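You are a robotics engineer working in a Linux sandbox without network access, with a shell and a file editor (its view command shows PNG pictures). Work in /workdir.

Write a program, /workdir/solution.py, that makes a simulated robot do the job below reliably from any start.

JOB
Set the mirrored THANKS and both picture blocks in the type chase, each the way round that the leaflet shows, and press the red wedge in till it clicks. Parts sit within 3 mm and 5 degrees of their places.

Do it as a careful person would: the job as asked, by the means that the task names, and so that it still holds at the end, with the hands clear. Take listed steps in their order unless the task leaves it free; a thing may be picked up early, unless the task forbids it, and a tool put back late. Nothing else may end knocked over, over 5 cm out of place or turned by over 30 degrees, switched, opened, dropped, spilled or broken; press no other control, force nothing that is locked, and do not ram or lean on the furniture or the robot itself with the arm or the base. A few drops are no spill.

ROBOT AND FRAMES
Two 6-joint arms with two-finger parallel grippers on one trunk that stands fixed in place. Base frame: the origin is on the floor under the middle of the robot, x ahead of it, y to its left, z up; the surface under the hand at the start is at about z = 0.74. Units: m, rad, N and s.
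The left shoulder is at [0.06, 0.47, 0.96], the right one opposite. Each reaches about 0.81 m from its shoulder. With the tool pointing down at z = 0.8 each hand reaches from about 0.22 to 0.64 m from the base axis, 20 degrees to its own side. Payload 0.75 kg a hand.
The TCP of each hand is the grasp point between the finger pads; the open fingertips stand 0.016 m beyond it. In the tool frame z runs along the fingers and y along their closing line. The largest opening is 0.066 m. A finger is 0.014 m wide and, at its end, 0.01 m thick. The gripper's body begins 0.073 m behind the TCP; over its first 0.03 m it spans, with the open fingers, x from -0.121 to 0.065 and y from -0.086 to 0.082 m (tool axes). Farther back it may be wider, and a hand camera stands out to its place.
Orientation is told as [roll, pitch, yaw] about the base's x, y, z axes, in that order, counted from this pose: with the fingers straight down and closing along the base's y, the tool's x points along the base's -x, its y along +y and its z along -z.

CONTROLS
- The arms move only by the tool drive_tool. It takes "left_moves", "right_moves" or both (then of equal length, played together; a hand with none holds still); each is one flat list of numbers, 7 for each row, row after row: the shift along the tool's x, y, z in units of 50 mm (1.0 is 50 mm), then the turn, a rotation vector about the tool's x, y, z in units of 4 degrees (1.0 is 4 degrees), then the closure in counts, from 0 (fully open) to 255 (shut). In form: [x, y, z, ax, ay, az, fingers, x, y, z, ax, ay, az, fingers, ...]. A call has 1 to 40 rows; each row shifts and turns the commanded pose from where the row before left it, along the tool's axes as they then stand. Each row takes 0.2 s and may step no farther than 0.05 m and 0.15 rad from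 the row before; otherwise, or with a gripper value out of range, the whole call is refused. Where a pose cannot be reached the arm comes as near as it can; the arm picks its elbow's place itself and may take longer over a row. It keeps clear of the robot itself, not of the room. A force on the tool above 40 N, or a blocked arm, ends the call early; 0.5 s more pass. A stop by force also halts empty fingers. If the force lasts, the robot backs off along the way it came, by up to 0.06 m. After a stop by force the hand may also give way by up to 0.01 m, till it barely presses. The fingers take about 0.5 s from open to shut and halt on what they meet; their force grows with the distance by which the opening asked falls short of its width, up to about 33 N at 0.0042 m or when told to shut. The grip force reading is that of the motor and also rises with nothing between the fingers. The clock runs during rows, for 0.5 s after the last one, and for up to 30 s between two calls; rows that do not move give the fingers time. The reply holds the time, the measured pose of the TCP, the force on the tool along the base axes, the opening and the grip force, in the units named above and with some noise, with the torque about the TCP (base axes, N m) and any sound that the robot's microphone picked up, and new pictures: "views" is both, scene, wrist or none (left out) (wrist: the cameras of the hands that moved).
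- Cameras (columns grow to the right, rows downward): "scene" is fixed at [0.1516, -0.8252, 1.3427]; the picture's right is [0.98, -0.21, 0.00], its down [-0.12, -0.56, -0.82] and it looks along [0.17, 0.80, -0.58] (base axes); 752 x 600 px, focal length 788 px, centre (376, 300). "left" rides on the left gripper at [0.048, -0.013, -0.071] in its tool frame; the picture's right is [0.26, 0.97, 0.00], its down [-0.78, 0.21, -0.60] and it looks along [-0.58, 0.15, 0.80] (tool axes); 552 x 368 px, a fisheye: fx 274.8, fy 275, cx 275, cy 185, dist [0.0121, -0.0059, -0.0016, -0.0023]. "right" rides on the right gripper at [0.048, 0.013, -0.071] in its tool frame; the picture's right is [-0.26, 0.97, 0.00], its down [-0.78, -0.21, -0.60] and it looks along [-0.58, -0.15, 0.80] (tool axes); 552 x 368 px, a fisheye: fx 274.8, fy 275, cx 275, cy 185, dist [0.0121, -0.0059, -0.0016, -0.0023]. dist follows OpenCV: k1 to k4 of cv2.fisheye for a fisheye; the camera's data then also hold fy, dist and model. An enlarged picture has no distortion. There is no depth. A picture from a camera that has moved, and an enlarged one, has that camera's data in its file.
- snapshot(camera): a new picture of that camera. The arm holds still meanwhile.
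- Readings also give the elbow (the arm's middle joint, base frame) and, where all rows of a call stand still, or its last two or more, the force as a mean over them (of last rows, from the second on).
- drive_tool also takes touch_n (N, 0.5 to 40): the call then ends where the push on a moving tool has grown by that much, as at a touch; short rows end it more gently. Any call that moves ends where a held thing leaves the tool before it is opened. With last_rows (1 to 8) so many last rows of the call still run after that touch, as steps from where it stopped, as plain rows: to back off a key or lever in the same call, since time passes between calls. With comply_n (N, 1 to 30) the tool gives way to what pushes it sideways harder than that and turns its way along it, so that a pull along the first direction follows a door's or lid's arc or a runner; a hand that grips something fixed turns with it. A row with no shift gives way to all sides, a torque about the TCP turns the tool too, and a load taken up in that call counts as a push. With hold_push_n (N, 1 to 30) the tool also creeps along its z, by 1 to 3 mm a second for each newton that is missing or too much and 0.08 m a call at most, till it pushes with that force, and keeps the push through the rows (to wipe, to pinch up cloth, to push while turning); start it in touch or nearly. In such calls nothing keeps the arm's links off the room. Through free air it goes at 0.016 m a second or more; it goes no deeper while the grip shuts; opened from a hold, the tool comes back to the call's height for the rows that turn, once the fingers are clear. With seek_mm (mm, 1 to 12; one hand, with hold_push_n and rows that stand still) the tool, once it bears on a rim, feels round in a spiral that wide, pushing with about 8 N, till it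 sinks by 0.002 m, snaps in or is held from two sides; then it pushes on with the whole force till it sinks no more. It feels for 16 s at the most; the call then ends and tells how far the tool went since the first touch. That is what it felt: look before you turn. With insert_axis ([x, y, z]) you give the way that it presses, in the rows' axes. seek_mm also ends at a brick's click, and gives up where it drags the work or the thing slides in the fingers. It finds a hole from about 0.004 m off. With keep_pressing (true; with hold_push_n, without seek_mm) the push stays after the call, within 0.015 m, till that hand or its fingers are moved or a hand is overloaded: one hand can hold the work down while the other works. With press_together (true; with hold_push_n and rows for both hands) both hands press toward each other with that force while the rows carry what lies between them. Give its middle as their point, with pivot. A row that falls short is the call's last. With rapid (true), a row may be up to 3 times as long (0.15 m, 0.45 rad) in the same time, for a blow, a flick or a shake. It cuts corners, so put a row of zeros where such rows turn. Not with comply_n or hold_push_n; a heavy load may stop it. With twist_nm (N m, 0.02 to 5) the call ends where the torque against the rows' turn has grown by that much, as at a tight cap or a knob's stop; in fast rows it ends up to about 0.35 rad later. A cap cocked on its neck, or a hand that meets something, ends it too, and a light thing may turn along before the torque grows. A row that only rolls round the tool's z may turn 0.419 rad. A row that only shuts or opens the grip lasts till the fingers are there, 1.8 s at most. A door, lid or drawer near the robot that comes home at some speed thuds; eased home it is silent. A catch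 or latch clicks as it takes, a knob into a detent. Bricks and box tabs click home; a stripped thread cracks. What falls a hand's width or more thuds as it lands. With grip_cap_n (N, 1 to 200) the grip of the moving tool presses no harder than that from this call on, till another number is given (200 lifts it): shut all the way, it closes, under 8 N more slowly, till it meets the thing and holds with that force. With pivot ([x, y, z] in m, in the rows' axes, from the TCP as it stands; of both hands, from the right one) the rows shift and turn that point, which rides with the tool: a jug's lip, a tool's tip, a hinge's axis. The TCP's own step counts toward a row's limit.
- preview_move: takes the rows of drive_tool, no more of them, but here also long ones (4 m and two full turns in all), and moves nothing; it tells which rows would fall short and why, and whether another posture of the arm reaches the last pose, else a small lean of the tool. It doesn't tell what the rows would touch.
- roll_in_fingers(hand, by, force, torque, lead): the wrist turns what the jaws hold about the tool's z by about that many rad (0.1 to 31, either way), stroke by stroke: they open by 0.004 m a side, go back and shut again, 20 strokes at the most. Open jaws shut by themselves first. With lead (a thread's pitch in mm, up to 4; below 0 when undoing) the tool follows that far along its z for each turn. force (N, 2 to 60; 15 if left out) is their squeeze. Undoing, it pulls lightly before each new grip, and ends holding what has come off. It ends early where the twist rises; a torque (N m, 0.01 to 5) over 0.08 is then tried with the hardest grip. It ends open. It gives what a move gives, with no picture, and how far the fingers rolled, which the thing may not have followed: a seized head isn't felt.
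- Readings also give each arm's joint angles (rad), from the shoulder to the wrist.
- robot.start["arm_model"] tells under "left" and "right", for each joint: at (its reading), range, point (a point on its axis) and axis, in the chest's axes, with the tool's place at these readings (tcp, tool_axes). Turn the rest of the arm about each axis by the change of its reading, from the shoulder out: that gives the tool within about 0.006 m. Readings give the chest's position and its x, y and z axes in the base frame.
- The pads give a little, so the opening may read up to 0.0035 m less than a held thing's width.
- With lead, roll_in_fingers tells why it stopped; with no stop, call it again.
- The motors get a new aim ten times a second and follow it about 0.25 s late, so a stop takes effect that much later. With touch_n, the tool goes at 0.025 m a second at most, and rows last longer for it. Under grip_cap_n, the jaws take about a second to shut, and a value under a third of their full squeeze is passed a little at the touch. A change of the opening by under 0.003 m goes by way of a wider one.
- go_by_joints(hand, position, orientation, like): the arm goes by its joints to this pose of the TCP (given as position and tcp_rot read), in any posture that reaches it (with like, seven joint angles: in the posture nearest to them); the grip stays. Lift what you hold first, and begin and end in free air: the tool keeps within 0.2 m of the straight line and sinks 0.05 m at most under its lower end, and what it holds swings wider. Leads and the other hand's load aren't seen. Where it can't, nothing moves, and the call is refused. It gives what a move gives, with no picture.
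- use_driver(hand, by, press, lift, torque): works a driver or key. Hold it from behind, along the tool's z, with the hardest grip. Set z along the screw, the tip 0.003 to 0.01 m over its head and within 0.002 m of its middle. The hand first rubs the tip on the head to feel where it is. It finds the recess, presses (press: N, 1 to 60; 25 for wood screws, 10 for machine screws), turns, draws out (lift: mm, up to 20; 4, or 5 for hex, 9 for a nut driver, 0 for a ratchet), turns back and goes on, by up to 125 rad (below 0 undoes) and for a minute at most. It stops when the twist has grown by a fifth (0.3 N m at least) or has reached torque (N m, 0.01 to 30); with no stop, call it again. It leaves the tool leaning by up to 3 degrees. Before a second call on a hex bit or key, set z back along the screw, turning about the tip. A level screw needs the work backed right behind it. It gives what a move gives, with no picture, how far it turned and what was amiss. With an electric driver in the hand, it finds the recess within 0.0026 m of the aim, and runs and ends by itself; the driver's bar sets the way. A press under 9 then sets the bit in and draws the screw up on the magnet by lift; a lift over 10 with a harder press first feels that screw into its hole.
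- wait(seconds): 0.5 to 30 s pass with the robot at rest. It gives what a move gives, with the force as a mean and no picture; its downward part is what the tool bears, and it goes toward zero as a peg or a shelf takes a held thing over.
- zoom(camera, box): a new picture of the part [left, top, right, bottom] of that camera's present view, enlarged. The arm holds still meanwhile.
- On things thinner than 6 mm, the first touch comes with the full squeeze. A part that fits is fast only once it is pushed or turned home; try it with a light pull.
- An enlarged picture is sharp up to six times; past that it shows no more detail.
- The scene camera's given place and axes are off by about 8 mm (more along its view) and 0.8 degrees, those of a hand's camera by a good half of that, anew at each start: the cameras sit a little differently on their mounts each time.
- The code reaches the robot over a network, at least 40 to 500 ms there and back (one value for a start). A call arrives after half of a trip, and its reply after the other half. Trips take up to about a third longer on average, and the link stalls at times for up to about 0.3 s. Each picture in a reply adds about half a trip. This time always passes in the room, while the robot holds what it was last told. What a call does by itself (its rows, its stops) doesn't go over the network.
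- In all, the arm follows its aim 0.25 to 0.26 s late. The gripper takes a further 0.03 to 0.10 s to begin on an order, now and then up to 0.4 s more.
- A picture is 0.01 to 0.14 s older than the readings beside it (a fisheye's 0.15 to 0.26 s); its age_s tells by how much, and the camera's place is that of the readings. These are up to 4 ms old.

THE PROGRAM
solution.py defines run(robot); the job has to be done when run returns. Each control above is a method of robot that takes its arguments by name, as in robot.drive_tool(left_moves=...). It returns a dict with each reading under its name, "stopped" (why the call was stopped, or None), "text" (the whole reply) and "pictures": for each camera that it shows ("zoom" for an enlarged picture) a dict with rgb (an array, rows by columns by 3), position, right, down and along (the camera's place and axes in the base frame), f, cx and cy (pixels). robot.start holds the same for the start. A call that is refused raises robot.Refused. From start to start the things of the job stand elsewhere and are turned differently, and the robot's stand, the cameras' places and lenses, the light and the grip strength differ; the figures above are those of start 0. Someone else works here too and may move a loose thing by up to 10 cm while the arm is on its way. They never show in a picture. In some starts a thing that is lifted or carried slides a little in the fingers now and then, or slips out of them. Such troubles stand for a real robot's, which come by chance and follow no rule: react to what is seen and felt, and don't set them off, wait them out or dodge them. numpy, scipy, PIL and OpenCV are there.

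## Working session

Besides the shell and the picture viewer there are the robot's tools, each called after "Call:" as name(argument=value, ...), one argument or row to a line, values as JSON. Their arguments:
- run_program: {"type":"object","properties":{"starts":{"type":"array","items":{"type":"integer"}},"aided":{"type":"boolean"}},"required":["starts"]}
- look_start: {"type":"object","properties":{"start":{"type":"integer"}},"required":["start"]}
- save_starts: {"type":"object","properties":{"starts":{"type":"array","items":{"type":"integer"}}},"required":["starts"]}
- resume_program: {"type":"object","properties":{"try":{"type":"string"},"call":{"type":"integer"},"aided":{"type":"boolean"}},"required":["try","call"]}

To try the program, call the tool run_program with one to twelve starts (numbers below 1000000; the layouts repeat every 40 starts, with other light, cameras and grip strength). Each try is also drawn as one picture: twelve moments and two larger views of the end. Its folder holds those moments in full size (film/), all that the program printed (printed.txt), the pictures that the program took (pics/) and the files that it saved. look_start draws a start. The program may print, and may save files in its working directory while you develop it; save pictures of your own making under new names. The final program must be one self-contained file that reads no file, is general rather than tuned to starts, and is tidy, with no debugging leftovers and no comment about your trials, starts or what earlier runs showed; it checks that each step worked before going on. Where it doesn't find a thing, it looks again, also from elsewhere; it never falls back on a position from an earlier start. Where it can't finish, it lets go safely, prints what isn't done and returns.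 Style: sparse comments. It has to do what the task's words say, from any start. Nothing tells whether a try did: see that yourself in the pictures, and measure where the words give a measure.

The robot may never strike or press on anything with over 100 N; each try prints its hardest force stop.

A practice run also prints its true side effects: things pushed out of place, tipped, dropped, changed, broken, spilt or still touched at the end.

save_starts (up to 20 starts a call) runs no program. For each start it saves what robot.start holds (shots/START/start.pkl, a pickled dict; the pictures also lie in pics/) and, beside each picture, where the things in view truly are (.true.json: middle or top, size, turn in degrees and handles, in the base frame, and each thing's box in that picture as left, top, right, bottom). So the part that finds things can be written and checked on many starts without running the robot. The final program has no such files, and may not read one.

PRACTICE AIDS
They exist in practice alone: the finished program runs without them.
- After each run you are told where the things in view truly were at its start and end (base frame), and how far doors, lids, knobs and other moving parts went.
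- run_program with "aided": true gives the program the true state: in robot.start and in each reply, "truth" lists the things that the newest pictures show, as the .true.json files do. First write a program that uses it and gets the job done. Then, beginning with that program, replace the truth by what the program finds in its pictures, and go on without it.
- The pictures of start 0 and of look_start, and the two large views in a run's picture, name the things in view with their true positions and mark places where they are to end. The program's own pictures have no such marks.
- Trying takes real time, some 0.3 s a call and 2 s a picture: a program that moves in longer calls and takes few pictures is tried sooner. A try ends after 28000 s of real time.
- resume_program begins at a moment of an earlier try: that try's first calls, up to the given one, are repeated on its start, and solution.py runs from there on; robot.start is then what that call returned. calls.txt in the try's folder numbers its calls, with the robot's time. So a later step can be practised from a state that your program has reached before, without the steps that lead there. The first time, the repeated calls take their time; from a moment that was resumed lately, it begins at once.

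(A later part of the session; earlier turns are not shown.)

```bash
cd /workdir && cat dev/src/b_vision.py dev/src/e_looking.py
```

```text
# ---------------------------------------------------------------- seeing

def features(rgb):
    """Warmth, redness and a little brightness: what tells the materials apart in sun and shade."""
    r, g, b = np.moveaxis(np.asarray(rgb, np.float32), -1, 0)
    total = r + g + b + 90
    return np.stack([(r - b) / total, 0.6 * (r + b - 2 * g) / total, 0.13 * np.log(total)], -1)


def render(scene, eye, rays):
    """Distance and colour along rays into a scene, which maps the names of shapes to poses."""
    depth, colours = np.full(len(rays), np.inf), np.tile(np.array(TABLE, float), (len(rays), 1))
    for name, pose in scene.items():
        near, seen = SHAPES[name].cast(apply(inv(pose), eye), rays @ pose[:3, :3], pose[2, :3])
        hit = near < depth
        depth[hit], colours[hit] = near[hit], seen[hit]
    return depth, colours


def correlation(images, patterns):
    """Normalised correlation of each image with its pattern at every place, channel by channel."""
    patterns = patterns - patterns.mean((1, 2), keepdims=True)
    rows, columns = patterns.shape[1:3]
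    mean, square = (np.array([cv2.blur(one, (columns, rows), anchor=(0, 0))[:1 - rows, :1 - columns] for one in values])
                    for values in (images, images * images))
    spread = ((square - mean * mean).sum(-1, keepdims=True) + 2e-4) * rows * columns
    own = (patterns ** 2).sum((1, 2, 3), keepdims=True) + 1e-9
    return fftconvolve(images, patterns[:, ::-1, ::-1], 'valid', axes=(1, 2)) / np.sqrt(spread * own)


ALL_YAWS = np.arange(36) * 10 * DEG
LOOSE = (15, 15, 25, 0.1, 0.1, 0.1)
Fit = namedtuple('Fit', 'pose score count')
Find = namedtuple('Find', 'quality name pose stance')


class View:
    """An enlarged picture, with the pose of its camera and the arm and joint angles that it was taken with."""

    def __init__(self, picture, camera, arm=None, q=None):
        self.rgb, self.focal = picture['rgb'], picture['f']
        self.centre = np.array([picture['cx'], picture['cy']]) - 0.35
        self.features = features(cv2.GaussianBlur(self.rgb.astype(np.float32), (0, 0), 0.9))
        self.camera, self.arm, self.q = camera, arm, q

    @property
    def eye(self):
        return self.camera[:3, 3]

    @property
    def middle(self):
        return self.on_plane([np.divide(self.rgb.shape[1::-1], 2)], 0)[0, :2]

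    def pixels(self, points):
        local = apply(inv(self.camera), points)
        return self.focal * local[..., :2] / np.maximum(local[..., 2:], 1e-6) + self.centre

    def rays(self, pixels):
        local = np.c_[(pixels - self.centre) / self.focal, np.ones(len(pixels))]
        return unit(local) @ self.camera[:3, :3].T

    def inside(self, pixels):
        return ((pixels > 1) & (pixels < np.subtract(self.rgb.shape[1::-1], 2))).all(-1)

    def sample(self, pixels):
        where = [pixels[..., 1], pixels[..., 0]]
        return np.stack([map_coordinates(self.features[..., k], where, order=1, mode='nearest')
                         for k in range(3)], -1)

    def on_plane(self, pixels, height):
        rays = self.rays(np.asarray(pixels))
        return self.eye + rays * ((TABLE_Z + height - self.eye[2]) / np.minimum(rays[:, 2:], -0.01))

    def warp(self, image, corner, step, shape):
        """An image of this view, laid out on a plane: rows along the corner's x, columns along its y."""
        lens = np.array([[self.focal, 0, self.centre[0]], [0, self.focal, self.centre[1]], [0, 0, 1]])
        plane = lens @ (inv(self.camera) @ corner)[:3, [1, 0, 3]] * (step, step, 1)
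        return cv2.warpPerspective(image, plane, tuple(shape[::-1]), flags=cv2.INTER_LINEAR | cv2.WARP_INVERSE_MAP)

    def blue(self):
        """The pixels that show the table top, less small patches such as those printed on a leaflet."""
        coldest = self.features[..., 0] <= np.percentile(self.features[..., 0], 10)
        usual = np.median(self.features[coldest], axis=0)
        warmth, redness, light = np.moveaxis(self.features - usual, -1, 0)
        mask = (warmth < max(0.045, -usual[0] / 2)) & (abs(redness) < 0.03) & (light > -0.09) & (usual[0] < -0.02)
        _, labels, stats, _ = cv2.connectedComponentsWithStats(cv2.erode(mask.astype(np.uint8), None))
        side = 50 * self.focal / (self.eye[2] - TABLE_Z)
        return cv2.dilate(((labels > 0) & (stats[labels, cv2.CC_STAT_AREA] > side ** 2)).astype(np.uint8), None)

    def silhouettes(self, things, margin):
        mask = np.zeros(self.rgb.shape[:2], np.uint8)
        for name, pose in things.items():
            corners = SHAPES[name].corners
            pixels = self.pixels(apply(pose, corners + margin * np.sign(corners - corners.mean(0))))
            if abs(pixels).max() < 5000:
                cv2.fillConvexPoly(mask, cv2.convexHull(pixels.astype(np.int32)), 1)
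        return mask

    def search(self, name, stance, centre, radius, yaws, scene):
        """Matches a shape's expected look near a place, and gives (score, pose) for each yaw, best first."""
        corners = apply(stance, SHAPES[name].corners)
        step = 2.5 if name == 'chase' else 0.8
        half, reach = (abs(corners[:, :2]).max(0) / step).astype(int) + 4, int(radius / step)
        top, frames = corners[:, 2].max() + 1, flat(*centre, yaws)
        cells = grid(*(np.arange(-n, n + 1) * step for n in half), top)
        image = cv2.GaussianBlur(self.features, (0, 0), 0.3 * step * self.focal / norm(self.eye - (*centre, TABLE_Z)))
        image -= np.median(image[::8, ::8], (0, 1))
        seen = np.array([self.warp(image, corner, step, 2 * (half + reach) + 1)
                         for corner in frames @ shift(*-(half + reach) * step, top)])
        wanted = np.array([render({**scene, name: frame @ stance}, self.eye, unit(points - self.eye))[1]
                           for frame, points in zip(frames, apply(frames, cells.reshape(-1, 3)))])
        wanted = gaussian_filter(features(wanted).reshape(-1, *cells.shape), (0, 0.9, 0.9, 0))
        scores = np.maximum(correlation(seen, wanted).sum(-1), 0)
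        if name in GLYPHS and stance[2, 2] > 0.5:
            # The glyph counts in any colours, since glare can turn it white.
            face = np.s_[:, 5:-5, 5:-5]
            scores = np.sqrt(scores * norm(correlation(seen[face], wanted[face][..., :1]), axis=-1))
        scores = scores.reshape(len(frames), -1)
        poses = frames @ shift(*(np.array(np.divmod(scores.argmax(1), 2 * reach + 1)) - reach) * step) @ stance
        return sorted(zip(scores.max(1), poses), key=lambda found: -found[0])

    def identify(self, guesses, centre, radius, yaws=ALL_YAWS, scene=None):
        """The likeliest of these (name, stance) near a place, best first."""
        scene, matches, found = scene or {}, [], []
        around = self.sample(self.pixels(grid(*(c + np.linspace(-radius, radius, 15) for c in centre), TABLE_Z + 12)))
        for name, stance in guesses:
            if name != 'wedge' or around[..., 1].max() > 0.06:
                matches += [(score, name, pose, stance)
                            for score, pose in self.search(name, stance, centre, radius, yaws, scene)[:6]]
        for score, name, pose, stance in sorted(matches, key=lambda match: -match[0]):
            if len(found) < 6 and score > 0.4 and not any(
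                    one.stance is stance and one.name == name and norm(offset(inv(pose) @ one.pose)[3:]) < 0.4
                    for one in found):
                size = 3 if name == 'chase' else 1
                lean = 0.008 * size ** 2 if apply(stance, SHAPES[name].corners)[:, 2].min() < 4 else 0.1
                slack = np.array([[4 * size, 4 * size, 3 * size ** 2], [lean, lean, 0.1]]) @ abs(stance[:3, :3])
                fit = self.fit(name, pose, slack.ravel(), scene, 2 * size)
                found.append(Find(score * fit.score, name, fit.pose, stance))
        return sorted(found, key=lambda one: -one.quality)

    def outline(self, name, pose, scene):
        """The shape's edge points that should show, their normals in the picture and the step in colour."""
        shape, scene = SHAPES[name], {**scene, name: pose}
        local, points = shape.points, apply(pose, shape.points)
        pixels = self.pixels(points)
        along = unit(self.pixels(points + 0.1 * shape.tangents @ pose[:3, :3].T) - pixels)
        distance = norm(points - self.eye, axis=1)
        keep = self.inside(pixels) & (render(scene, self.eye, unit(points - self.eye))[0] > distance - 0.4)
        local, pixels, normals = local[keep], pixels[keep], along[keep] @ [[0, 1], [-1, 0]]
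        scale = self.focal / np.median(distance)
        far = max(0.6 * scale, 2.0)
        probes = pixels + np.array([-far, -0.15 * scale, 0.15 * scale, far])[:, None, None] * normals
        seen = features(render(scene, self.eye, self.rays(probes.reshape(-1, 2)))[1]).reshape(4, -1, 3)
        steps = seen[2] - seen[1]
        size = norm(steps, axis=1)
        clean = np.maximum(norm(seen[0] - seen[1], axis=1), norm(seen[3] - seen[2], axis=1)) < 0.6 * size
        keep = clean & (size > 0.055)
        return local[keep], normals[keep], steps[keep], scale

    def profiles(self, pixels, normals, steps, reach):
        """How much of the expected step shows at each half pixel across the edges."""
        places = np.arange(-np.ceil(reach) - 1.5, np.ceil(reach) + 1.6, 0.5)
        seen = self.sample(pixels[:, None] + places[:, None] * normals[:, None])
        level = np.einsum('ijk,ik->ij', seen, steps) / (steps ** 2).sum(1, keepdims=True)
        return places[3:-3], level[:, 6:] - level[:, :-6]

    def fit(self, name, guess, slack, scene=None, reach=3.0, anchor=None):
        """Fits a shape to the picture's edges; slack is the doubt about the anchor, in its own axes."""
        pose, scene = guess, scene or {}
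        anchor = guess if anchor is None else anchor
        ranges = [r for r in (reach, reach / 2, reach / 4) if r > 0.7] + [0.7, 0.5]
        for stage, span in enumerate(ranges):
            local, normals, steps, scale = self.outline(name, pose, scene)
            if len(local) < 12:
                return Fit(guess, 0.0, 0)
            span = max(span * scale, 2.0)
            pixels = self.pixels(apply(pose, local))
            places, strength = self.profiles(pixels, normals, steps, span)
            rows, expected = np.arange(len(local)), np.zeros(len(local))
            if stage == 0:
                grid = np.linspace(-span, span, 31)
                moves = np.clip(np.array(list(itertools.product(grid, grid))) @ normals.T, -span, span)
                votes = np.clip(strength, 0, 0.5)[rows, np.rint((moves - places[0]) * 2).astype(int)].sum(1)
                expected = moves[votes.argmax()]
            near = np.exp(-((places - expected[:, None]) / (span * (0.5 if stage == 0 else 1.2))) ** 2)
            best = np.clip((strength * near).argmax(1), 1, len(places) - 2)
            before, peak, after = (strength[rows, best + k] for k in (-1, 0, 1))
            found = places[best] + np.clip(0.25 * (after - before) / np.maximum(2 * peak - before - after, 1e-3), -1, 1)
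            edges = pixels + found[:, None] * normals
            trust = np.clip(peak / 0.4 - 0.2, 0, 1) / (0.6 * scale) ** 2
            # Blur moves every edge toward its dark side; by how much is fitted along with the pose.
            bloom = np.clip(self.sample(edges + 2 * normals)[:, 2] - self.sample(edges - 2 * normals)[:, 2], -0.2, 0.2) / 0.2
            miss = expected - found
            for _ in range(4):
                weights = trust / (1 + (miss / max(0.2 * span, 0.5)) ** 2) ** 2
                now = self.pixels(apply(pose, local))
                slopes = np.array([((self.pixels(apply(pose @ nudge(step), local)) - now) * normals).sum(1) / 1e-4
                                   for step in np.eye(6) * 1e-4] + [bloom])
                miss = ((now - edges) * normals).sum(1)
                prior = 1 / np.square([*slack, 1.0])
                step = -np.linalg.solve(slopes * weights @ slopes.T + np.diag(prior),
                                        slopes @ (weights * miss) + prior * np.r_[offset(inv(anchor) @ pose), 0])
                pose, miss = pose @ nudge(step[:6]), miss + step @ slopes
        good = np.clip(peak / 0.25, 0, 1) * np.exp(-(miss / max(0.3 * scale, 1.0)) ** 2)
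        return Fit(pose, good.mean(), len(local))


# ---------------------------------------------------------------- getting about and looking

SURVEY_Z = TABLE_Z + TALLEST + 60
SIDES = ((-0.45, 0.25), (-0.2, -0.5), (0.0, 0.5), (-0.6, -0.2))


def best_quality(found):
    return max([one.quality for one in found], default=0)


class Scout:
    """Both arms, with what their cameras have found of the room and of the job's things."""

    def __init__(self, robot):
        self.sounds = []
        self.arms = [Arm(robot, hand, self.sounds) for hand in ('right', 'left')]
        self.room, self.things, self.views = Room(), {}, []

    def route(self, arm, goal):
        """The shortest way to a posture that keeps clear; a load stays low and over the table."""
        ends, loaded = arm.tool_at(np.array([arm.q, goal])), bool(arm.load)
        lowest = apply(arm.held, SHAPES[arm.load].corners) if loaded else box(-5, 5, -35, 35, TIP, TIP)
        need = min(25, *self.room.clearance(ends) - 3)
        floor = min(TABLE_Z + FLOOR_Z + GLYPH_Z + 8, apply(ends, lowest)[..., 2].min() - 1)
        ways = [[]]
        for share, back, lift in itertools.product((0.1, 0.5, 0.9), (0, 50, 100, 170), (0, 25, 70, 160, 300)):
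            place = ends[0, :3, 3] + share * (ends[1, :3, 3] - ends[0, :3, 3]) + (-back, 0, lift)
            if not loaded or look_up(self.room.inland, place) > 30:
                via = arm.joints_for(shift(*np.minimum(place, (np.inf, np.inf, SURVEY_Z))) @ DOWN)
                ways.append([np.r_[via[:5], roll] for roll in (arm.q[5], goal[5])])
        raised = arm.joints_for(shift(z=np.maximum(SURVEY_Z - ends[:, 2, 3], 0)) @ ends)
        ways += [list(raised)] + [[arm.joints_for(shift(-back) @ end) for end in ends] for back in (50, 100) if not loaded]
        best = []
        for way in ways:
            stops = [arm.q, *way, goal]
            path = np.concatenate([arm.glide(*leg) for leg in zip(stops, stops[1:])])
            tools = arm.tool_at(path)
            short = np.maximum([need - self.room.clearance(tools).min(), floor - apply(tools, lowest)[..., 2].min(),
                                500 * (0.02 - arm.margin(path[:-1]).min(initial=1))], 0).sum()
            best.append((30 * short + len(path) + loaded * tools[:, 2, 3].max() / 5, path))
            if not way and not short:
                break
        return min(best, key=lambda entry: entry[0])[1]

    def travel(self, arm, goal, **options):
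        for other in self.arms:
            if other is not arm and not other.parked:
                self.park(other)
        arm.parked = False
        if arm.adrift:
            arm.take_over()
        if not arm.follow(self.route(arm, goal), rest=2, **options):
            raise Trouble(f'the {arm.hand} arm was stopped on its way: {arm.reply["stopped"]}')

    def park(self, arm):
        if arm.adrift:
            arm.take_over()
        arm.follow(self.route(arm, arm.joints_for(shift(260, -470 * arm.side, SURVEY_Z) @ DOWN)))
        arm.parked = True

    def viewpoint(self, arm, point, distance, side, yaw=None):
        """A posture that shows a point from about this side, in the part of the picture that the fingers leave free."""
        leans = np.arange(-0.75, 0.76, 0.15)
        yaws = np.arange(12) * 30 * DEG if yaw is None else yaw + np.array([-0.2, 0, 0.2])
        x, y, z, more = np.reshape(np.meshgrid(leans, leans, yaws, np.arange(0, 280, 35)), (4, -1))
        tools = turn(x, y) @ turn(z=z) @ DOWN
        seen = apply(arm.mount, unit(np.array([0, -0.42, 1])) * (distance + more[:, None]))
        tools[:, :3, 3] = point - np.einsum('ijk,ik->ij', tools[:, :3, :3], seen)
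        postures = arm.joints_for(tools)
        sight = apply(tools, arm.mount[:3, 3]) - point
        cost = norm(unit(sight)[:, :2] - side, axis=1) + more / 300 + 0.08 * norm(postures - arm.q, axis=1)
        cost[(arm.margin(postures) < 0.08) | (self.room.clearance(tools) < 30) | (tools[:, 2, 3] < TABLE_Z + 70)] = np.inf
        if self.views:
            cost += look_up(self.room.space, point + np.linspace(0.2, 1, 9)[:, None, None] * sight).min(0) < 1
        return cost.min(), postures[cost.argmin()]

    def look(self, arms, point, distance, half, side, yaw=None):
        """Takes the best placed of these arms to view a point of the table."""
        point = np.array([*point[:2], TABLE_Z + 10])
        choices = [(*self.viewpoint(arm, point, distance, side, yaw), arm) for arm in arms]
        cost, posture, arm = min(choices, key=lambda choice: choice[0] + 0.2 * choice[2].parked)
        if cost == np.inf:
            return None
        self.travel(arm, posture)
        return arm.zoom_on(point, half)

    def scan(self, arm, side=(-0.25, 0)):
        """Pictures of the arm's half of the table."""
        points = ((380, 480), (380, 290), (380, 90), (600, 90), (600, 290), (600, 480))
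        views = [self.look([arm], (x, -y * arm.side), 380, 190, (side[0], -side[1] * arm.side), 0.27 * arm.side)
                 for x, y in points]
        return [view for view in views if view]

    def seat_camera(self, arm):
        """Measures where the camera sits relative to the fingers, with the table behind them."""
        fits = []
        for x, y in ((250, 200), (250, 60), (330, 130), (330, 300)):
            self.travel(arm, arm.joints_for(shift(x, -y * arm.side, SURVEY_Z - 20) @ DOWN))
            fits.append(arm.fingertips())
            if fits[-1].score > 0.72:
                break
        best = max(fits, key=lambda fit: fit.score)
        if best.score < 0.45:
            raise Trouble(f'the {arm.hand} camera does not make out its fingers')
        arm.mount = inv(best.pose) @ arm.mount

    def find_chase(self, views):
        found = []
        for view in sorted(views, key=lambda view: abs(view.middle[1])):
            found += view.identify([('chase', UPRIGHT)], view.middle, 170)
            if best_quality(found) > 0.6:
                break
        if best_quality(found) < 0.3:
            raise Trouble('the chase is not in sight')
        return levelled(max(found, key=lambda one: one.quality).pose)

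    def learn_arms(self, chase):
        """Views the chase from several sides with each hand, and so learns how the arms' readings err."""
        views, sightings = [], []
        for arm in self.arms:
            for yaw, x, y in ((-0.5, -0.1, -0.4), (0.2, -0.35, 0.3), (0.8, 0.1, -0.1), (1.4, -0.5, -0.1),
                              (2.2, -0.3, -0.45), (2.8, -0.2, 0.1)):
                view = self.look([arm], chase[:2, 3], 330, 135, (x, y * arm.side), yaw * arm.side)
                found = view.identify([('chase', UPRIGHT)], chase[:2, 3], 80) if view else []
                if best_quality(found) > 0.3:
                    views.append(view)
                    seen = view.fit('chase', found[0].pose, LOOSE, reach=1.5).pose
                    sightings.append((arm, view.q, inv(view.camera) @ seen))
        if not sightings:
            raise Trouble('the chase is not where it was seen')
        chase = calibrate(sightings, chase)
        for arm in self.arms:
            misses = [norm((inv(chase) @ arm.camera_at(q) @ seen)[:3, 3]) for one, q, seen in sightings if one is arm]
            if np.sum(np.less(misses, 3)) < 4:
                raise Trouble(f'the {arm.hand} views of the chase do not agree')
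        self.things['chase'] = chase
        return views

    @property
    def missing(self):
        return [name for name in SIZES if name not in self.things]

    def read_spot(self, views, centre, radius, tipped=False):
        """What the missing parts' looks make of a spot, from as many of the views as that takes."""
        guesses = [(name, stance) for name in self.missing if SIZES[name][0] < 3 * radius
                   for stance in [UPRIGHT] + tipped * on_sides(name)]
        found = []
        for view in filter(None, views):
            found += view.identify(guesses, centre, max(8, radius - 12))
            if best_quality(found) > 0.55:
                break
        return found

    def take_in(self, found):
        for quality, name, pose, stance in sorted(found, key=lambda one: -one.quality):
            pose = levelled(pose @ inv(stance)) @ stance
            if quality > 0.3 and name in self.missing and distance_to(self.things, middle_of(name, pose)) > 2:
                self.things[name] = pose

    def find_parts(self, views, tipped=False):
        """Finds the missing parts in these views, then looks more closely at spots that are left over."""
        places, found = list(spots(views, self.things)), []
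        for centre, radius in places:
            point = np.r_[centre, TABLE_Z]
            showing = [view for view in views if view.inside(view.pixels(point + box(-15, 15, -15, 15, 0, 20))).all()]
            showing.sort(key=lambda view: abs(unit(view.eye - point)[2] - 0.87))
            found.append(self.read_spot(showing[:3], centre, radius, tipped))
        self.take_in([one for entries in found for one in entries])
        for k in np.argsort([-best_quality(entries) for entries in found])[:14]:
            centre, radius = places[k]
            if self.missing and distance_to(self.things, np.r_[centre, TABLE_Z + 10]) > 3:
                closer = (self.look(self.arms, centre, 230, radius + 45, side) for side in SIDES[:2])
                self.take_in(self.read_spot(closer, centre, radius, tipped))

    def survey(self):
        """Learns the arms, finds the things and maps the room."""
        for arm in self.arms:
            self.park(arm)
        views = []
        for arm in self.arms:
            self.seat_camera(arm)
            views += self.scan(arm)
        views += self.learn_arms(self.find_chase(views))
        for view in views:
            view.camera = view.arm.camera_at(view.q)
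        self.views = views
        self.room.carve(views, self.things)
        self.find_parts(views)
        self.room.carve(views, self.things)
```

```bash
cd /workdir && cat dev/src/f_planning.py; cat dev/log.py
```

```text
# ---------------------------------------------------------------- planning

ORDER = [*LETTERS, 'fern', 'daisy', 'wedge']
HOVER, ALLOWANCE = 36.0, 11.0
TILTS = np.array([-55, -45, -35, -25, -12, 0, 10, 18, 26, 33, 39, 44]) * DEG
SKEWS = np.array([0, -18, 18, -33, 33]) * DEG
RELAY_COST = 1.2

Grasp = namedtuple('Grasp', 'arm pose width quarter tilt')
Move = namedtuple('Move', 'cost name grasp twist to')


def pinch(x, y, z, quarter, tilt):
    """The tool's pose in a thing's frame, with the fingertips' lower corners at this point."""
    return shift(x, y, z + 5 * abs(np.sin(tilt))) @ turn(z=quarter * 90 * DEG) @ DOWN @ turn(y=tilt) @ shift(z=-TIP)


def seat(name):
    """Where a part belongs in the chase."""
    x0, x1, y0, y1 = POCKETS.get(name, POCKETS['row'])
    if name in POCKETS:
        x = (x0 + x1) / 2
    elif name == 'wedge':
        x = x1 - SIZES[name][0] / 2 - 0.5
    else:
        x = x0 + sum(SIZES[letter][0] for letter in LETTERS[:LETTERS.index(name)]) + SIZES[name][0] / 2
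    return shift(x, (y0 + y1) / 2, FLOOR_Z)


def ways_round(name):
    """The turns that leave a part looking the same."""
    return np.array([0, np.pi] if name in ('N', 'wedge') else [0])


def finger_points(opening):
    ends = np.array([finger_corners(side, opening) for side in (1, -1)]).reshape(2, 2, 4, 3)
    rings = np.concatenate([ends[:, 0] + (ends[:, 1] - ends[:, 0]) * s / 75 for s in (0, 6, 12, 18, 26, 36)])
    return np.concatenate([rings, (rings[:, :2] + rings[:, 2:]) / 2], axis=1).reshape(-1, 3)


class Planner(Scout):
    """Chooses hands and grasps, and where to set a part down when no one grasp will do."""

    def __init__(self, robot):
        super().__init__(robot)
        self.setbacks = Counter()

    def others(self, *names):
        return {name: pose for name, pose in self.things.items() if name not in names}

    def grasps(self, name):
        """The wedge is held off its middle, so that the fingers pass the last letter."""
        xs, z = ((3.0, 0, 6.5, 0), 13.0) if name == 'wedge' else ((0,) * 4, 11.5)
        return [Grasp(arm, pinch(xs[quarter] * (abs(tilt) < 0.65), 0, z, quarter, tilt), width, quarter, tilt)
                for quarter, width in enumerate(SIZES[name][1::-1] * 2) if width < 55
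                for arm in self.arms for tilt in TILTS]

    def strain(self, grasps, poses):
        """How awkward each grasp is with the thing at each pose, for the joints and for the room."""
        costs = []
        for grasp in grasps:
            tools = shift(z=[[0], [HOVER]]) @ poses @ grasp.pose
            margin = grasp.arm.margin(grasp.arm.joints_for(tools)).min(0)
            clearance = np.full(len(poses), -np.inf)
            clearance[margin > 0.05] = self.room.clearance(tools[:, margin > 0.05]).min(0)
            cost = 0.6 * np.maximum(1.25 - margin / 0.2, 0) ** 2 + np.maximum(1 - clearance / 18, 0) ** 2
            costs.append(np.where(clearance > -10, cost + 0.4 * (grasp.tilt / 0.6 - 0.15) ** 2, np.inf))
        return np.array(costs)

    def pick_costs(self, name, grasps, poses):
        costs = self.strain(grasps, poses)
        for row, grasp in zip(costs, grasps):
            points = apply(poses @ grasp.pose, finger_points(grasp.width + ALLOWANCE))
            hand = distance_to(self.others(name), apply(poses @ grasp.pose, HAND_BALLS[:, :3])) - HAND_BALLS[:, 3]
            room = np.minimum(distance_to(self.others(name), points).min(-1), hand.min(-1))
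            row += 2 * np.maximum(1 - room / 4, 0) ** 2
            row += self.setbacks[name, grasp.arm, grasp.quarter] * 0.4
            row[points[..., 2].min(-1) < TABLE_Z + 1] = np.inf
        return costs

    def seat_costs(self, name, grasps, chases):
        costs = self.strain(grasps, chases @ seat(name))
        unfit = np.array([grasp.quarter % 2 == 1 or grasp.tilt < -15 * DEG for grasp in grasps])
        costs += np.array([[grasp.tilt > 35 * DEG] for grasp in grasps])
        if name not in POCKETS:
            overhang = np.array([grasp.tilt * (grasp.quarter - 1) for grasp in grasps])
            costs += (2 if name == 'wedge' else 0.5) * np.maximum(overhang - 0.2, 0)[:, None]
        return np.where(unfit[:, None], np.inf, 1.5 * costs)

    def free_places(self, name, avoid):
        """Poses on the table with room round them for a part and the fingers."""
        cells = CELLS[::7, ::7].reshape(-1, 3)
        room = np.minimum(distance_to(avoid, cells + (0, 0, 8)), look_up(self.room.inland, cells))
        room = np.minimum(room, distance_to(self.others(name), cells + (0, 0, 8)))
        room -= norm(SIZES[name][:2]) / 2
        keep = (room > 10) & (abs(cells[:, 1]) < 330) & (cells[:, 0] < 600)
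        poses = flat(cells[keep, :1], cells[keep, 1:2], np.arange(12) * 30 * DEG).reshape(-1, 4, 4)
        return poses, np.repeat(np.maximum(1 - room[keep] / 30, 0) + abs(cells[keep, 1]) / 2000, 12)

    def plan(self, name, avoid=None):
        """The first move of the best way to a part's seat; with a place to avoid, a move out of that."""
        grasps, pose = self.grasps(name), self.things[name]
        ways, skews = np.reshape(np.meshgrid(ways_round(name), SKEWS), (2, -1))
        poses = spun(name, squared(name, pose), skews) @ turn(z=ways)
        picks = self.pick_costs(name, grasps, poses) + 15 * skews ** 2
        twists, picks = inv(pose) @ poses[picks.argmin(1)], picks.min(1)
        seats = self.seat_costs(name, grasps, (avoid or self.things)['chase'][None])[:, 0]
        best = (picks + seats).argmin()
        move = Move(np.inf if avoid else picks[best] + seats[best], name, grasps[best], twists[best], None)
        extra = RELAY_COST * (2 if name == 'wedge' else 1)
        places, crowding = self.free_places(name, avoid or {}) if move.cost > extra + seats.min() else ([], [])
        if len(places):
            costs, onward = self.strain(grasps, places), seats
            for _ in range(3):
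                rest = (costs + onward[:, None]).min(0) + crowding + extra
                onward = np.minimum(seats, (costs + rest).min(1))
            totals = picks[:, None] + costs + rest + norm((places - pose)[:, :2, 3], axis=1) / 2000
            best, place = np.unravel_index(totals.argmin(), totals.shape)
            if totals.min() < move.cost:
                move = Move(totals.min(), name, grasps[best], twists[best], places[place])
        return move

    def plan_pull(self, names, home):
        """A move that brings the chase's empty seats within easy reach, and the parts in its way; or None."""
        chase = self.things['chase']
        steps = grid(np.arange(-132, 45, 11.0), np.arange(-132, 133, 11.0), 0).reshape(-1, 3)
        steps = steps[np.argsort(norm(steps, axis=1))]
        chases = shift(*steps.T) @ chase

        def trouble(poses):
            return sum(np.minimum(self.seat_costs(name, self.grasps(name), poses).min(0), 30) for name in names)

        staying = trouble(chases[:1])[0]
        if staying < 0.3 * len(names) + 1:
            return None, []
        bars = [(-20, (POCKETS['row'][2] - CHASE_SIZE[1] / 2) / 2, 16.5), (-10, 0, 20.8),
                (-10, (POCKETS['fern'][3] + CHASE_SIZE[1] / 2) / 2, 14.4)]
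        grasps = [Grasp(arm, pinch(x, y, FLOOR_Z + 3, quarter, tilt), width, quarter, tilt) for x, y, width in bars
                  for arm in self.arms for quarter in (0, 2) for tilt in TILTS]
        pulls = self.pick_costs('chase', grasps, chases[:1]) + self.strain(grasps, chases) / 3
        pulls += abs(np.cross([chase[:3, :3] @ apply(grasp.pose, (0, 0, TIP)) for grasp in grasps],
                              steps[:, None])[..., 2].T) / 3000
        astray = norm((chases - home)[:, :2, 3], axis=1)
        totals = trouble(chases) + pulls.min(0) / 2 + 1 + astray / 100 + 4 * (astray > 45)
        totals[look_up(self.room.inland, footprint('chase', chases)).min(-1) < 4] = np.inf
        swept = shift(*(steps.T[..., None] * (0.33, 0.66, 1))) @ chase
        blocking = {name: gap('chase', swept, {name: self.things[name]}).min(-1) < 4
                    for name in names if name in self.things}
        totals += RELAY_COST * sum(blocking.values())
        best = totals.argmin()
        if best == 0 or totals[best] > staying:
            return None, []
        move = Move(totals[best], 'chase', grasps[pulls[:, best].argmin()], UPRIGHT, chases[best])
        return move, [name for name, blocks in blocking.items() if blocks[best]]


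# ================================================================ development logging
import pickle, time, os, traceback, base64, zlib
np.set_printoptions(precision=2,suppress=True,linewidth=200)
def key(n): return n.split()[1].upper() if 'letter' in n else 'wedge' if 'wedge' in n else 'chase' if 'chase' in n else n.split()[0] if 'block' in n else n
def show(p): return ' '.join('%.1f'%v for v in offset(p)*[1,1,1,57.3,57.3,57.3])
LOG=open('log.txt','w'); CALLS=[0]; NV=[0]; TRUTH={}
def log(*a): print('[%d]'%CALLS[0],*a,file=LOG,flush=True)
class Spy:
    def __init__(s,r): s.r=r; s.start=r.start; s.Refused=r.Refused
    def __getattr__(s,n):
        f=getattr(s.r,n)
        def g(**k):
            o=f(**k); CALLS[0]+=1
            for t in o.get('truth') or []: TRUTH[key(t['name'])]=t
            extra={k:v for k,v in o.items() if not k.startswith(('left','right','chest')) and 'times' not in k and k not in('clock','text','pictures','truth','stopped')}
            extra.pop('stops so far',0)
            if o.get('stopped') or extra: log('   REPLY',o.get('stopped'),{k:v for k,v in extra.items() if 'stopped' not in k})
            elif any(w in o['text'] for w in ('click','thud','sound')): log('   TEXT',o['text'])
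            return o
        return g
def draw(v,items,scene={}):
    im=v.rgb.copy()
    for n,p in items.items():
        l=v.outline(n,p,{**scene,**items})[0]
        for u in v.pixels(apply(p,l)): cv2.circle(im,(int(u[0]*8),int(u[1]*8)),6,(0,255,0),-1,cv2.LINE_AA,3)
    return im
def pack(v): return (v.arm.hand,v.q,v.camera,dict(rgb=cv2.imencode('.png',v.rgb)[1],f=v.focal,cx=v.centre[0]+.35,cy=v.centre[1]+.35))
def keep(tag,v,**k):
    NV[0]+=1; os.makedirs('d',exist_ok=True); pickle.dump(dict(view=pack(v),truth=dict(TRUTH),**k),open('d/%04d_%s.pkl'%(CALLS[0],tag),'wb'))
def wrap(cls,name):
    def deco(f):
        old=getattr(cls,name); setattr(cls,name,lambda self,*a,**k:f(old,self,*a,**k))
    return deco
@wrap(Job,'refit')
def _(old,j,view,name,guess,slack,scene,steps,anchor=None):
    f=old(j,view,name,guess,slack,scene,steps,anchor); log('  fit',name,'%.2f'%f.score,f.count,'moved',show(inv(guess)@f.pose))
    keep('fit_'+name,view,name=name,guess=guess,slack=slack,scene=scene,anchor=anchor,fit=tuple(f)); return f
@wrap(View,'identify')
def _(old,v,guesses,centre,radius,yaws=ALL_YAWS,scene=None):
    f=[tuple(o) for o in old(v,guesses,centre,radius,yaws,scene)]; names=list(dict(guesses))
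    if names!=['chase'] and f and (scene or f[0][0]>.2): log('  identify',np.round(centre),[(n,round(float(q),2),round(yaw_of(p)/DEG),*(['tipped'] if p[2,2]<.5 else [])) for q,n,p,_ in f[:3]],show(inv(flat(*centre,yaw_of(f[0][2])))@f[0][2]) if f else '')
    if scene or (len(guesses)>len(names) and f): keep('id_'+names[0],v,guesses=guesses,centre=centre,radius=radius,yaws=yaws,scene=scene,found=f)
    return [Find(*o) for o in f]
@wrap(Job,'take_hold')
def _(old,j,m):
    g=m.grasp; log('MOVE %s %.1f %s q%d t%d%s%s'%(m.name,m.cost,g.arm.hand[0],g.quarter,round(g.tilt/DEG),' skew%d'%(np.arcsin(np.sin(yaw_of(m.twist)))/DEG) if abs(np.sin(yaw_of(m.twist)))>.1 else '',' ->%d,%d'%tuple(m.to[:2,3]) if m.to is not None else ''),'from',np.round(j.things[m.name][:2,3]),'cpu',round(time.process_time()))
    try: return old(j,m)
    finally: log('  opening %.1f'%g.arm.opening,show(g.pose@g.arm.held) if g.arm.load else '')
@wrap(Job,'lower')
def _(old,j,arm,goal):
    go=j.go
    def spy(a,*r,**k): go(a,*r,**k); log('    down',show(inv(goal)@a.part),a.force)
    j.go=spy; log('    from',show(inv(goal)@arm.part),arm.force)
    try: return old(j,arm,goal)
    finally: del j.go
@wrap(Job,'press')
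def _(old,j,arm):
    fo=arm.follow; goal=j.things['chase']@seat('wedge')
    def spy(*r,**k): o=fo(*r,**k); log('    press',apply(inv(goal)@arm.tool,(0,0,TIP)),arm.force,arm.opening); return o
    arm.follow=spy
    try: return old(j,arm)
    finally: del arm.follow
@wrap(Job,'sits')
def _(old,j,view,name):
    o=old(j,view,name); log('  RESULT',name,misplacement(name,inv(j.things['chase'])@j.things[name])*[1,1,1,57.3,57.3,57.3],'ok' if o else 'BAD'); return o
def state(j):
    return dict(job={k:v for k,v in j.__dict__.items() if k not in('robot','arms','room','views','setbacks')},room=(j.room.heights.astype(np.float16),j.room.inland>0),
      arms=[{k:({a:(b if a!='rgb' else b.shape) for a,b in v.items()} if k=='lens' else {a:b for a,b in v.items() if a not in('pictures','truth')} if k=='reply' else v) for k,v in a.__dict__.items() if k!='robot'} for a in j.arms],calls=CALLS[0])
def revive(o,robot):
    j=Job.__new__(Job); j.__dict__.update(o['job']); j.robot=robot; j.setbacks=Counter(); j.views=[None]; j.__dict__.setdefault('sounds',[]); j.room=Room(); j.room.set(o['room'][0].astype(float),o['room'][1]); j.arms=[]
    for d in o['arms']:
        a=Arm.__new__(Arm); a.adrift=False; a.reading_bias=np.eye(4); a.__dict__.update(d); a.robot=robot; a.sounds=j.sounds; a.lens['rgb']=np.zeros(a.lens['rgb'],np.uint8); j.arms.append(a)
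    CALLS[0]=o['calls']; return j
@wrap(Job,'step')
def _(old,j):
    os.makedirs('s',exist_ok=True); j.views and pickle.dump(state(j),open('s/%04d.pkl'%CALLS[0],'wb'))
    try: return old(j)
    except Trouble as t: log('TROUBLE',t); raise
def dump(job,name='survey.pkl'):
    r=job.arms[0].robot
    o=dict(start={k:v for k,v in r.start.items() if k!='pictures'},lens=r.start['pictures'],things=job.things,found=None,
      arms={a.hand:(a.mount,a.errors) for a in job.arms},views=[(v.arm.hand,v.q,dict(rgb=v.rgb,f=v.focal,cx=v.centre[0]+.35,cy=v.centre[1]+.35)) for v in job.views])
    pickle.dump(o,open(name,'wb'))
@wrap(Job,'survey')
def _(old,j):
    try: old(j)
    finally: dump(j); log('surveyed, missing',j.missing,'cpu',round(time.process_time()))
TRACK=[]
@wrap(Arm,'follow')
def _(old,a,path,**k):
    q0,aim0=a.q,a.aim; o=old(a,path,**k); TRACK.append(dict(call=CALLS[0],hand=a.hand,q0=q0,aim0=aim0,q=a.q,aim=a.aim,target=path[-1],heading=a.heading,force=a.force,ok=o,who=[f.name for f in traceback.extract_stack()[-9:]],J=a.jacobian(a.q,(0,0,26)))); return o
RESUME=None
_run=run
def run(robot):
    try:
        if RESUME: revive(pickle.loads(zlib.decompress(base64.b64decode(RESUME))),Spy(robot)).work()
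        else: _run(Spy(robot))
    except Exception: log(traceback.format_exc()); print(traceback.format_exc()[-600:])
    pickle.dump(TRACK,open('track.pkl','wb')); log('END cpu',round(time.process_time()))
```

```bash
cd /workdir && cat dev/src/g_job.py
```

```text
# ---------------------------------------------------------------- the job

CARRY, RIM = 41.0, CHASE_SIZE[2] - FLOOR_Z
CHASE_SLACK = (5, 5, 2, 0.004, 0.004, 0.03)
SNUG, SEATED = (2, 2, 2, 0.008, 0.008, 0.05), (3, 0.5, 0.7, 0.008, 0.008, 0.02)


def surroundings(name, pose, margin):
    low, high = SHAPES[name].bounds
    return apply(pose, box(low[0] - margin, high[0] + margin, low[1] - margin, high[1] + margin, low[2], high[2]))


def misplacement(name, pose):
    """How a pose in the chase's frame differs from the part's place there."""
    return min((offset(inv(seat(name)) @ pose @ turn(z=way)) for way in ways_round(name)), key=lambda miss: norm(miss[3:]))


def in_place(name, pose):
    miss = misplacement(name, pose)
    return abs(miss[0]) < 2.7 and abs(miss[1]) < 1.7 and miss[2] < 2.7 and norm(miss[3:]) < 4 * DEG


class Job(Planner):
    """Moves the parts, checking each step with the hand's camera."""

    def __init__(self, robot):
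        super().__init__(robot)
        self.seated, self.last_seen = {}, {}
        self.home, self.lost_chase, self.pull_due = None, False, True
        self.presses = self.searches = 0

    @property
    def clicked(self):
        return bool(self.sounds) and self.sounds[-1] != 'pop'

    def scene(self, arm):
        return {**self.things, **arm.fingers, **({arm.load: arm.part} if arm.load else {})}

    def go(self, arm, goal, step=4.0, **options):
        if not arm.follow(arm.line(goal, step), **options):
            raise Trouble(f'the {arm.hand} hand was stopped: {arm.reply["stopped"]}')

    def refit(self, view, name, guess, slack, scene, steps, anchor=None):
        """Fits a thing where it is expected and, if that is poor, from these steps away."""
        anchor = guess if anchor is None else anchor
        fit = view.fit(name, guess, slack, scene, anchor=anchor)
        if fit.score < 0.6:
            fits = [view.fit(name, guess @ nudge(step), slack, scene, anchor=anchor) for step in steps]
            fit = max(fit, *fits, key=lambda fit: fit.score * min(fit.count, 80))
        return fit

    def put_chase(self, chase):
        self.things.update({name: chase @ pose for name, pose in self.seated.items()}, chase=chase)

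    def see_chase(self, view):
        chase = self.things['chase']
        steps = [(x, y, 0, 0, 0, 0) for x in (-6, 0, 6) for y in (-6, 0, 6) if x or y]
        fit = self.refit(view, 'chase', chase, CHASE_SLACK, self.scene(view.arm), steps, levelled(chase))
        if fit.score < 0.35:
            self.lost_chase = True
            raise Trouble('the chase is not where it was')
        self.put_chase(fit.pose)

    def see_load(self, view):
        """Measures how the part sits between the fingers."""
        arm = view.arm
        closing, across, along = arm.held[1, :3], arm.held[0, :3], arm.held[2, :3]
        slack = (*3 - 2 * abs(closing), *0.01 + 0.07 * abs(closing))
        steps = [(*x * across + z * along, *closing * angle)
                 for x, z, angle in itertools.product((-5, 0, 5), (0, 5), (-0.2, 0, 0.2))]
        fit = self.refit(view, arm.load, arm.part, slack, self.scene(arm), steps)
        if fit.score < 0.35:
            raise Trouble(f'the {arm.load} does not sit in the fingers as expected')
        arm.held = inv(arm.tool) @ fit.pose

    def see_part(self, arm, name):
        """Looks for a part under the hand."""
        pose, scene = self.things.pop(name), self.scene(arm)
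        view = arm.zoom(surroundings(name, pose, 18))
        centre, yaw = middle_of(name, pose)[:2], yaw_of(pose)
        yaws = yaw + np.array([-8, 0, 8, 172, 180, 188]) * DEG
        found = view.identify([(name, inv(flat(*centre, yaw)) @ pose)], centre, 14, yaws, scene)
        if best_quality(found) < 0.25:
            raise Trouble(f'the {name} is not where it was')
        # Some glyphs differ only by a hair when turned round, so both ways are fitted alike.
        fits = [view.fit(name, way, SNUG, scene, 1.0) for way in spun(name, found[0].pose, np.array([0, np.pi]))]
        ways = max(fits, key=lambda fit: fit.score).pose @ turn(z=ways_round(name))
        self.things[name] = min(ways, key=lambda way: norm(offset(inv(pose) @ way)[3:]))

    def take_hold(self, move):
        """Grips a thing; tells False if the closer look calls for a new plan."""
        name, grasp, arm = move.name, move.grasp, move.grasp.arm
        planned = self.things[name]
        self.travel(arm, arm.joints_for(shift(z=HOVER) @ planned @ move.twist @ grasp.pose),
                    closure=closure_for(grasp.width + ALLOWANCE))
        if name == 'chase':
            self.see_chase(arm.zoom(surroundings(name, planned, 5)))
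        else:
            self.see_part(arm, name)
        if norm(offset(inv(planned) @ self.things[name])[3:]) > 0.2:
            return False
        pose = self.things[name] @ move.twist
        self.go(arm, shift(z=17) @ pose @ grasp.pose, 8)
        self.go(arm, pose @ grasp.pose)
        arm.open_to(0)
        arm.play([])
        if abs(arm.opening + 1 - grasp.width) > 2.5:
            self.setbacks[name, arm, grasp.quarter] += 1
            raise Trouble(f'the fingers did not close on the sides of the {name}')
        if name != 'chase':
            arm.load, arm.held = name, inv(grasp.pose)
            arm.held[[0, 2], 3] = (inv(arm.tool) @ pose)[[0, 2], 3]
            del self.things[name]
        return True

    def lift(self, arm):
        """Raises the load; one in the row is first eased off its neighbour, which it would drag along."""
        chase, bottom = self.things['chase'], apply(arm.part, SHAPES[arm.load].corners)[:, 2].min()
        if arm.load in LETTERS and 'wedge' not in self.seated and gap(arm.load, arm.part, {'chase': chase}) < -5:
            self.go(arm, shift(*2.5 * chase[:3, 0]) @ arm.tool, 1)
        self.go(arm, shift(z=max(TABLE_Z + CARRY - bottom, 0)) @ arm.tool, 8)

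    def let_go(self, arm):
        if arm.load:
            self.things[arm.load], arm.load = arm.part, None
        arm.relax()
        above = shift(z=CARRY) @ arm.tool
        arm.open_to(arm.opening + 1 + ALLOWANCE)
        self.go(arm, above, 6, rest=2)

    def lower(self, arm, goal):
        """Feels the way down to a pose for the load, and tells where that stops relative to it."""
        places = [(inv(goal) @ arm.part)[:3, 3]]
        while places[-1][2] > 0 and (len(places) < 4 or places[-1][2] < places[-3][2] - 1):
            self.go(arm, goal @ shift(z=max(places[-1][2] - 3.5, -2)) @ inv(arm.held), 1.5)
            places.append((inv(goal) @ arm.part)[:3, 3])
        return np.mean(places[-2:], axis=0)

    def set_down(self, arm, pose):
        name = arm.load
        self.lift(arm)
        self.travel(arm, arm.joints_for(shift(z=CARRY) @ pose @ inv(arm.held)))
        self.see_load(arm.zoom(surroundings(name, arm.part, 8)))
        self.go(arm, shift(z=6) @ pose @ inv(arm.held))
        if self.lower(arm, shift(z=-3) @ pose)[2] > 11:
            raise Trouble(f'something is in the way of the {name}')
        self.let_go(arm)
        self.things[name] = levelled(self.things[name])

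    def pull(self, move):
        arm, step = move.grasp.arm, (move.to - self.things['chase'])[:2, 3]
        if self.take_hold(move):
            self.go(arm, shift(*step) @ arm.tool, 5)
            self.put_chase(shift(*step) @ self.things['chase'])
            self.let_go(arm)
            self.see_chase(arm.zoom(surroundings('chase', self.things['chase'], 5)))

    def insert(self, arm):
        """Lowers the load into its pocket; a letter goes in a little to the side and is slid home."""
        name = arm.load
        slid = name in LETTERS and [*LETTERS, 'wedge'][LETTERS.index(name) + 1] not in self.seated
        entry, bias = seat(name) @ shift(x=4 * slid), np.zeros(2)

        def hover(height):
            self.go(arm, self.things['chase'] @ entry @ shift(*bias, height) @ inv(arm.held), rest=2)
            view = arm.zoom(surroundings(name, arm.part, 32))
            self.see_load(view)
            self.see_chase(view)

        miss = misplacement(name, inv(self.things['chase']) @ arm.part)
        if norm(miss[:2]) > 6 or norm(miss[3:]) > 0.2:
            self.lift(arm)
            self.travel(arm, arm.joints_for(self.things['chase'] @ entry @ shift(z=CARRY - FLOOR_Z) @ inv(arm.held)))
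            hover(CARRY - FLOOR_Z - 5)
            hover(RIM + 6)
        for _ in range(8):
            miss = self.lower(arm, self.things['chase'] @ entry @ shift(*bias))
            if miss[2] < RIM - 3.5:
                break
            bias = np.clip(bias - 0.4 * (miss[:2] + bias), -1.5, 1.5)
            hover(RIM + 6)
        else:
            raise Trouble(f'the {name} does not go into its pocket')
        place = self.things['chase'] @ seat(name)
        if slid:
            for x in (1.5, -1, -2.5, -4):
                self.go(arm, place @ shift(x, 0, miss[2] + 1) @ inv(arm.held), 1)
                if (inv(place) @ arm.part)[0, 3] < 0.3:
                    break
        if name == 'wedge':
            self.press(arm)
        self.let_go(arm)
        view = arm.zoom(surroundings(name, self.things[name], 40))
        self.see_chase(view)
        if not self.sits(view, name):
            self.inspect([name])

    def press(self, arm):
        """Pushes down ever harder till the wedge clicks."""
        for push in range(4, 28, 4):
            arm.follow([arm.q], push=push, rest=2)
            if self.clicked and push > 4:
                break

    def press_again(self):
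        """Presses the wedge, which stands in its place, with the shut fingertips."""
        grasps = self.grasps('wedge')
        grasp = grasps[self.seat_costs('wedge', grasps, self.things['chase'][None]).argmin()]
        arm, top = grasp.arm, seat('wedge') @ shift(z=8) @ grasp.pose
        self.travel(arm, arm.joints_for(shift(z=HOVER - 8) @ self.things['chase'] @ top), closure=closure_for(8))
        self.see_chase(arm.zoom(surroundings('wedge', self.things['wedge'], 60)))
        for height in (12, 6, 3, 0):
            self.go(arm, shift(z=height) @ self.things['chase'] @ top, 2)
        self.press(arm)
        self.presses += 1
        arm.relax()
        self.go(arm, shift(z=HOVER) @ arm.tool, 6)

    def sits(self, view, name):
        """Whether a view shows the part down in its place."""
        chase = self.things['chase']
        along = misplacement(name, inv(chase) @ self.things[name])[0] * (name in LETTERS)
        steps = [(x, 0, 0, 0, 0, 0) for x in (-3, 3)]
        fit = self.refit(view, name, chase @ seat(name) @ shift(along, 0, 0.7), SEATED, self.scene(view.arm), steps)
        good = fit.score > 0.36 and in_place(name, inv(chase) @ fit.pose)
        if good:
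            self.things[name], self.seated[name] = fit.pose, inv(chase) @ fit.pose
        return good

    def inspect(self, names):
        """Views parts in the chase from side after side, till two more views speak for each than against it."""
        votes = Counter()
        for side in SIDES:
            doubtful = [name for name in names if abs(votes[name]) < 2]
            view = doubtful and self.look(self.arms, self.things['chase'][:2, 3], 190, 100, side)
            if view:
                self.see_chase(view)
                votes.update({name: 1 if self.sits(view, name) else -1 for name in doubtful})
        astray = [name for name in names if votes[name] <= 0]
        for name in astray:
            self.seated.pop(name, None)
            self.last_seen[name] = self.things.pop(name)
        if astray:
            raise Trouble('not in place: ' + ', '.join(astray))

    def carry_out(self, move):
        if move.cost == np.inf:
            self.pull_due = True
            raise Trouble(f'no hand can bring the {move.name} to its place')
        if self.take_hold(move):
            if move.to is None:
                self.insert(move.grasp.arm)
            else:
                self.set_down(move.grasp.arm, move.to)

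    def put_aside(self, arm):
        """Sets the load down on the nearest free place."""
        places, crowding = self.free_places(arm.load, {})
        costs = self.strain([Grasp(arm, inv(arm.held), 30, 0, 0)], places)[0] + crowding
        costs += norm((places - arm.part)[:, :3, 3], axis=1) / 300 + np.random.rand(len(costs)) / 4
        self.set_down(arm, places[costs.argmin()])

    def free_hands(self):
        for arm in self.arms:
            if arm.load and arm.opening > 5:
                self.put_aside(arm)
            elif arm.load:
                self.last_seen[arm.load], arm.load = arm.part, None
            if arm.tool[2, 3] < TABLE_Z + HOVER + TIP:
                self.let_go(arm)

    def find_on_chase(self, name):
        """Looks for a part in its pocket, on the bars, or leaning from one to the other."""
        chase, centre = self.things['chase'], self.last_seen[name][:2, 3]
        stances = [shift(z=FLOOR_Z), shift(z=CHASE_SIZE[2])]
        stances += [shift(z=FLOOR_Z + RIM / 2) @ turn(x=lean) for lean in (-0.3, 0.3)]
        found = []
        for side in SIDES[:2]:
            view = self.look(self.arms, centre, 150, SIZES[name][0] / 2 + 45, side)
            if view and best_quality(found) < 0.55:
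                self.see_chase(view)
                found += view.identify([(name, stance) for stance in stances], centre, 25,
                                       yaw_of(chase) + ALL_YAWS, self.scene(view.arm))
        self.take_in(found)

    def seek(self):
        """Looks for lost things where they were last seen, and then all over the table."""
        if self.lost_chase:
            views = [self.look(self.arms, self.things['chase'][:2, 3], 380, 200, side) for side in SIDES[:2]]
            self.put_chase(self.find_chase([view for view in views if view]))
            self.lost_chase, self.pull_due = False, True
        for name, pose in self.last_seen.items():
            if name in self.missing and gap(name, levelled(pose), {'chase': self.things['chase']}) < 0:
                self.find_on_chase(name)
            if name in self.missing:
                views = [self.look(self.arms, pose[:2, 3], 330, 160, side) for side in SIDES[:2]]
                self.find_parts([view for view in views if view], tipped=True)
        if self.missing:
            self.searches += 1
            side = SIDES[self.searches % len(SIDES)]
            self.find_parts([view for arm in self.arms for view in self.scan(arm, side)], tipped=True)
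        if self.missing:
            raise Trouble('not in sight: ' + ', '.join(self.missing))

    def step(self):
        """Does the next thing that is due; tells True when all is done."""
        self.free_hands()
        if not self.views:
            self.survey()
            self.home = self.things['chase']
        self.last_seen.update(self.things)
        names = [name for name in ORDER if name not in self.seated]
        if self.missing or self.lost_chase:
            self.seek()
        elif names and self.pull_due:
            move, blocking = self.plan_pull(names, self.home)
            self.pull_due = bool(blocking)
            if blocking:
                self.carry_out(self.plan(blocking[0], {'chase': move.to}))
            elif move:
                self.pull(move)
        elif names:
            if names == ['wedge']:
                self.inspect(list(self.seated))
            self.carry_out(self.plan(names[0]))
        elif not self.clicked and self.presses < 3:
            self.press_again()
        else:
            self.inspect(ORDER)
            return True
        return False

    def work(self):
        troubles = Counter()
        for _ in range(120):
            try:
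                if self.step():
                    break
            except Trouble as trouble:
                print(f'Trouble: {trouble}.')
                troubles[str(trouble)] += 1
                if troubles[str(trouble)] == 4 or troubles.total() == 25:
                    break
        self.withdraw()
        undone = [f'the {name} is not in its place' for name in ORDER if name not in self.seated]
        undone += ['the wedge has not clicked'] * (not self.clicked)
        print('Not done: ' + '; '.join(undone) + '.' if undone else 'The type is set and the wedge has clicked.')

    def withdraw(self):
        for _ in range(3):
            try:
                self.free_hands()
                for arm in self.arms:
                    self.park(arm)
                return
            except Trouble as trouble:
                print(f'Trying again: {trouble}.')


def run(robot):
    Job(robot).work()
```

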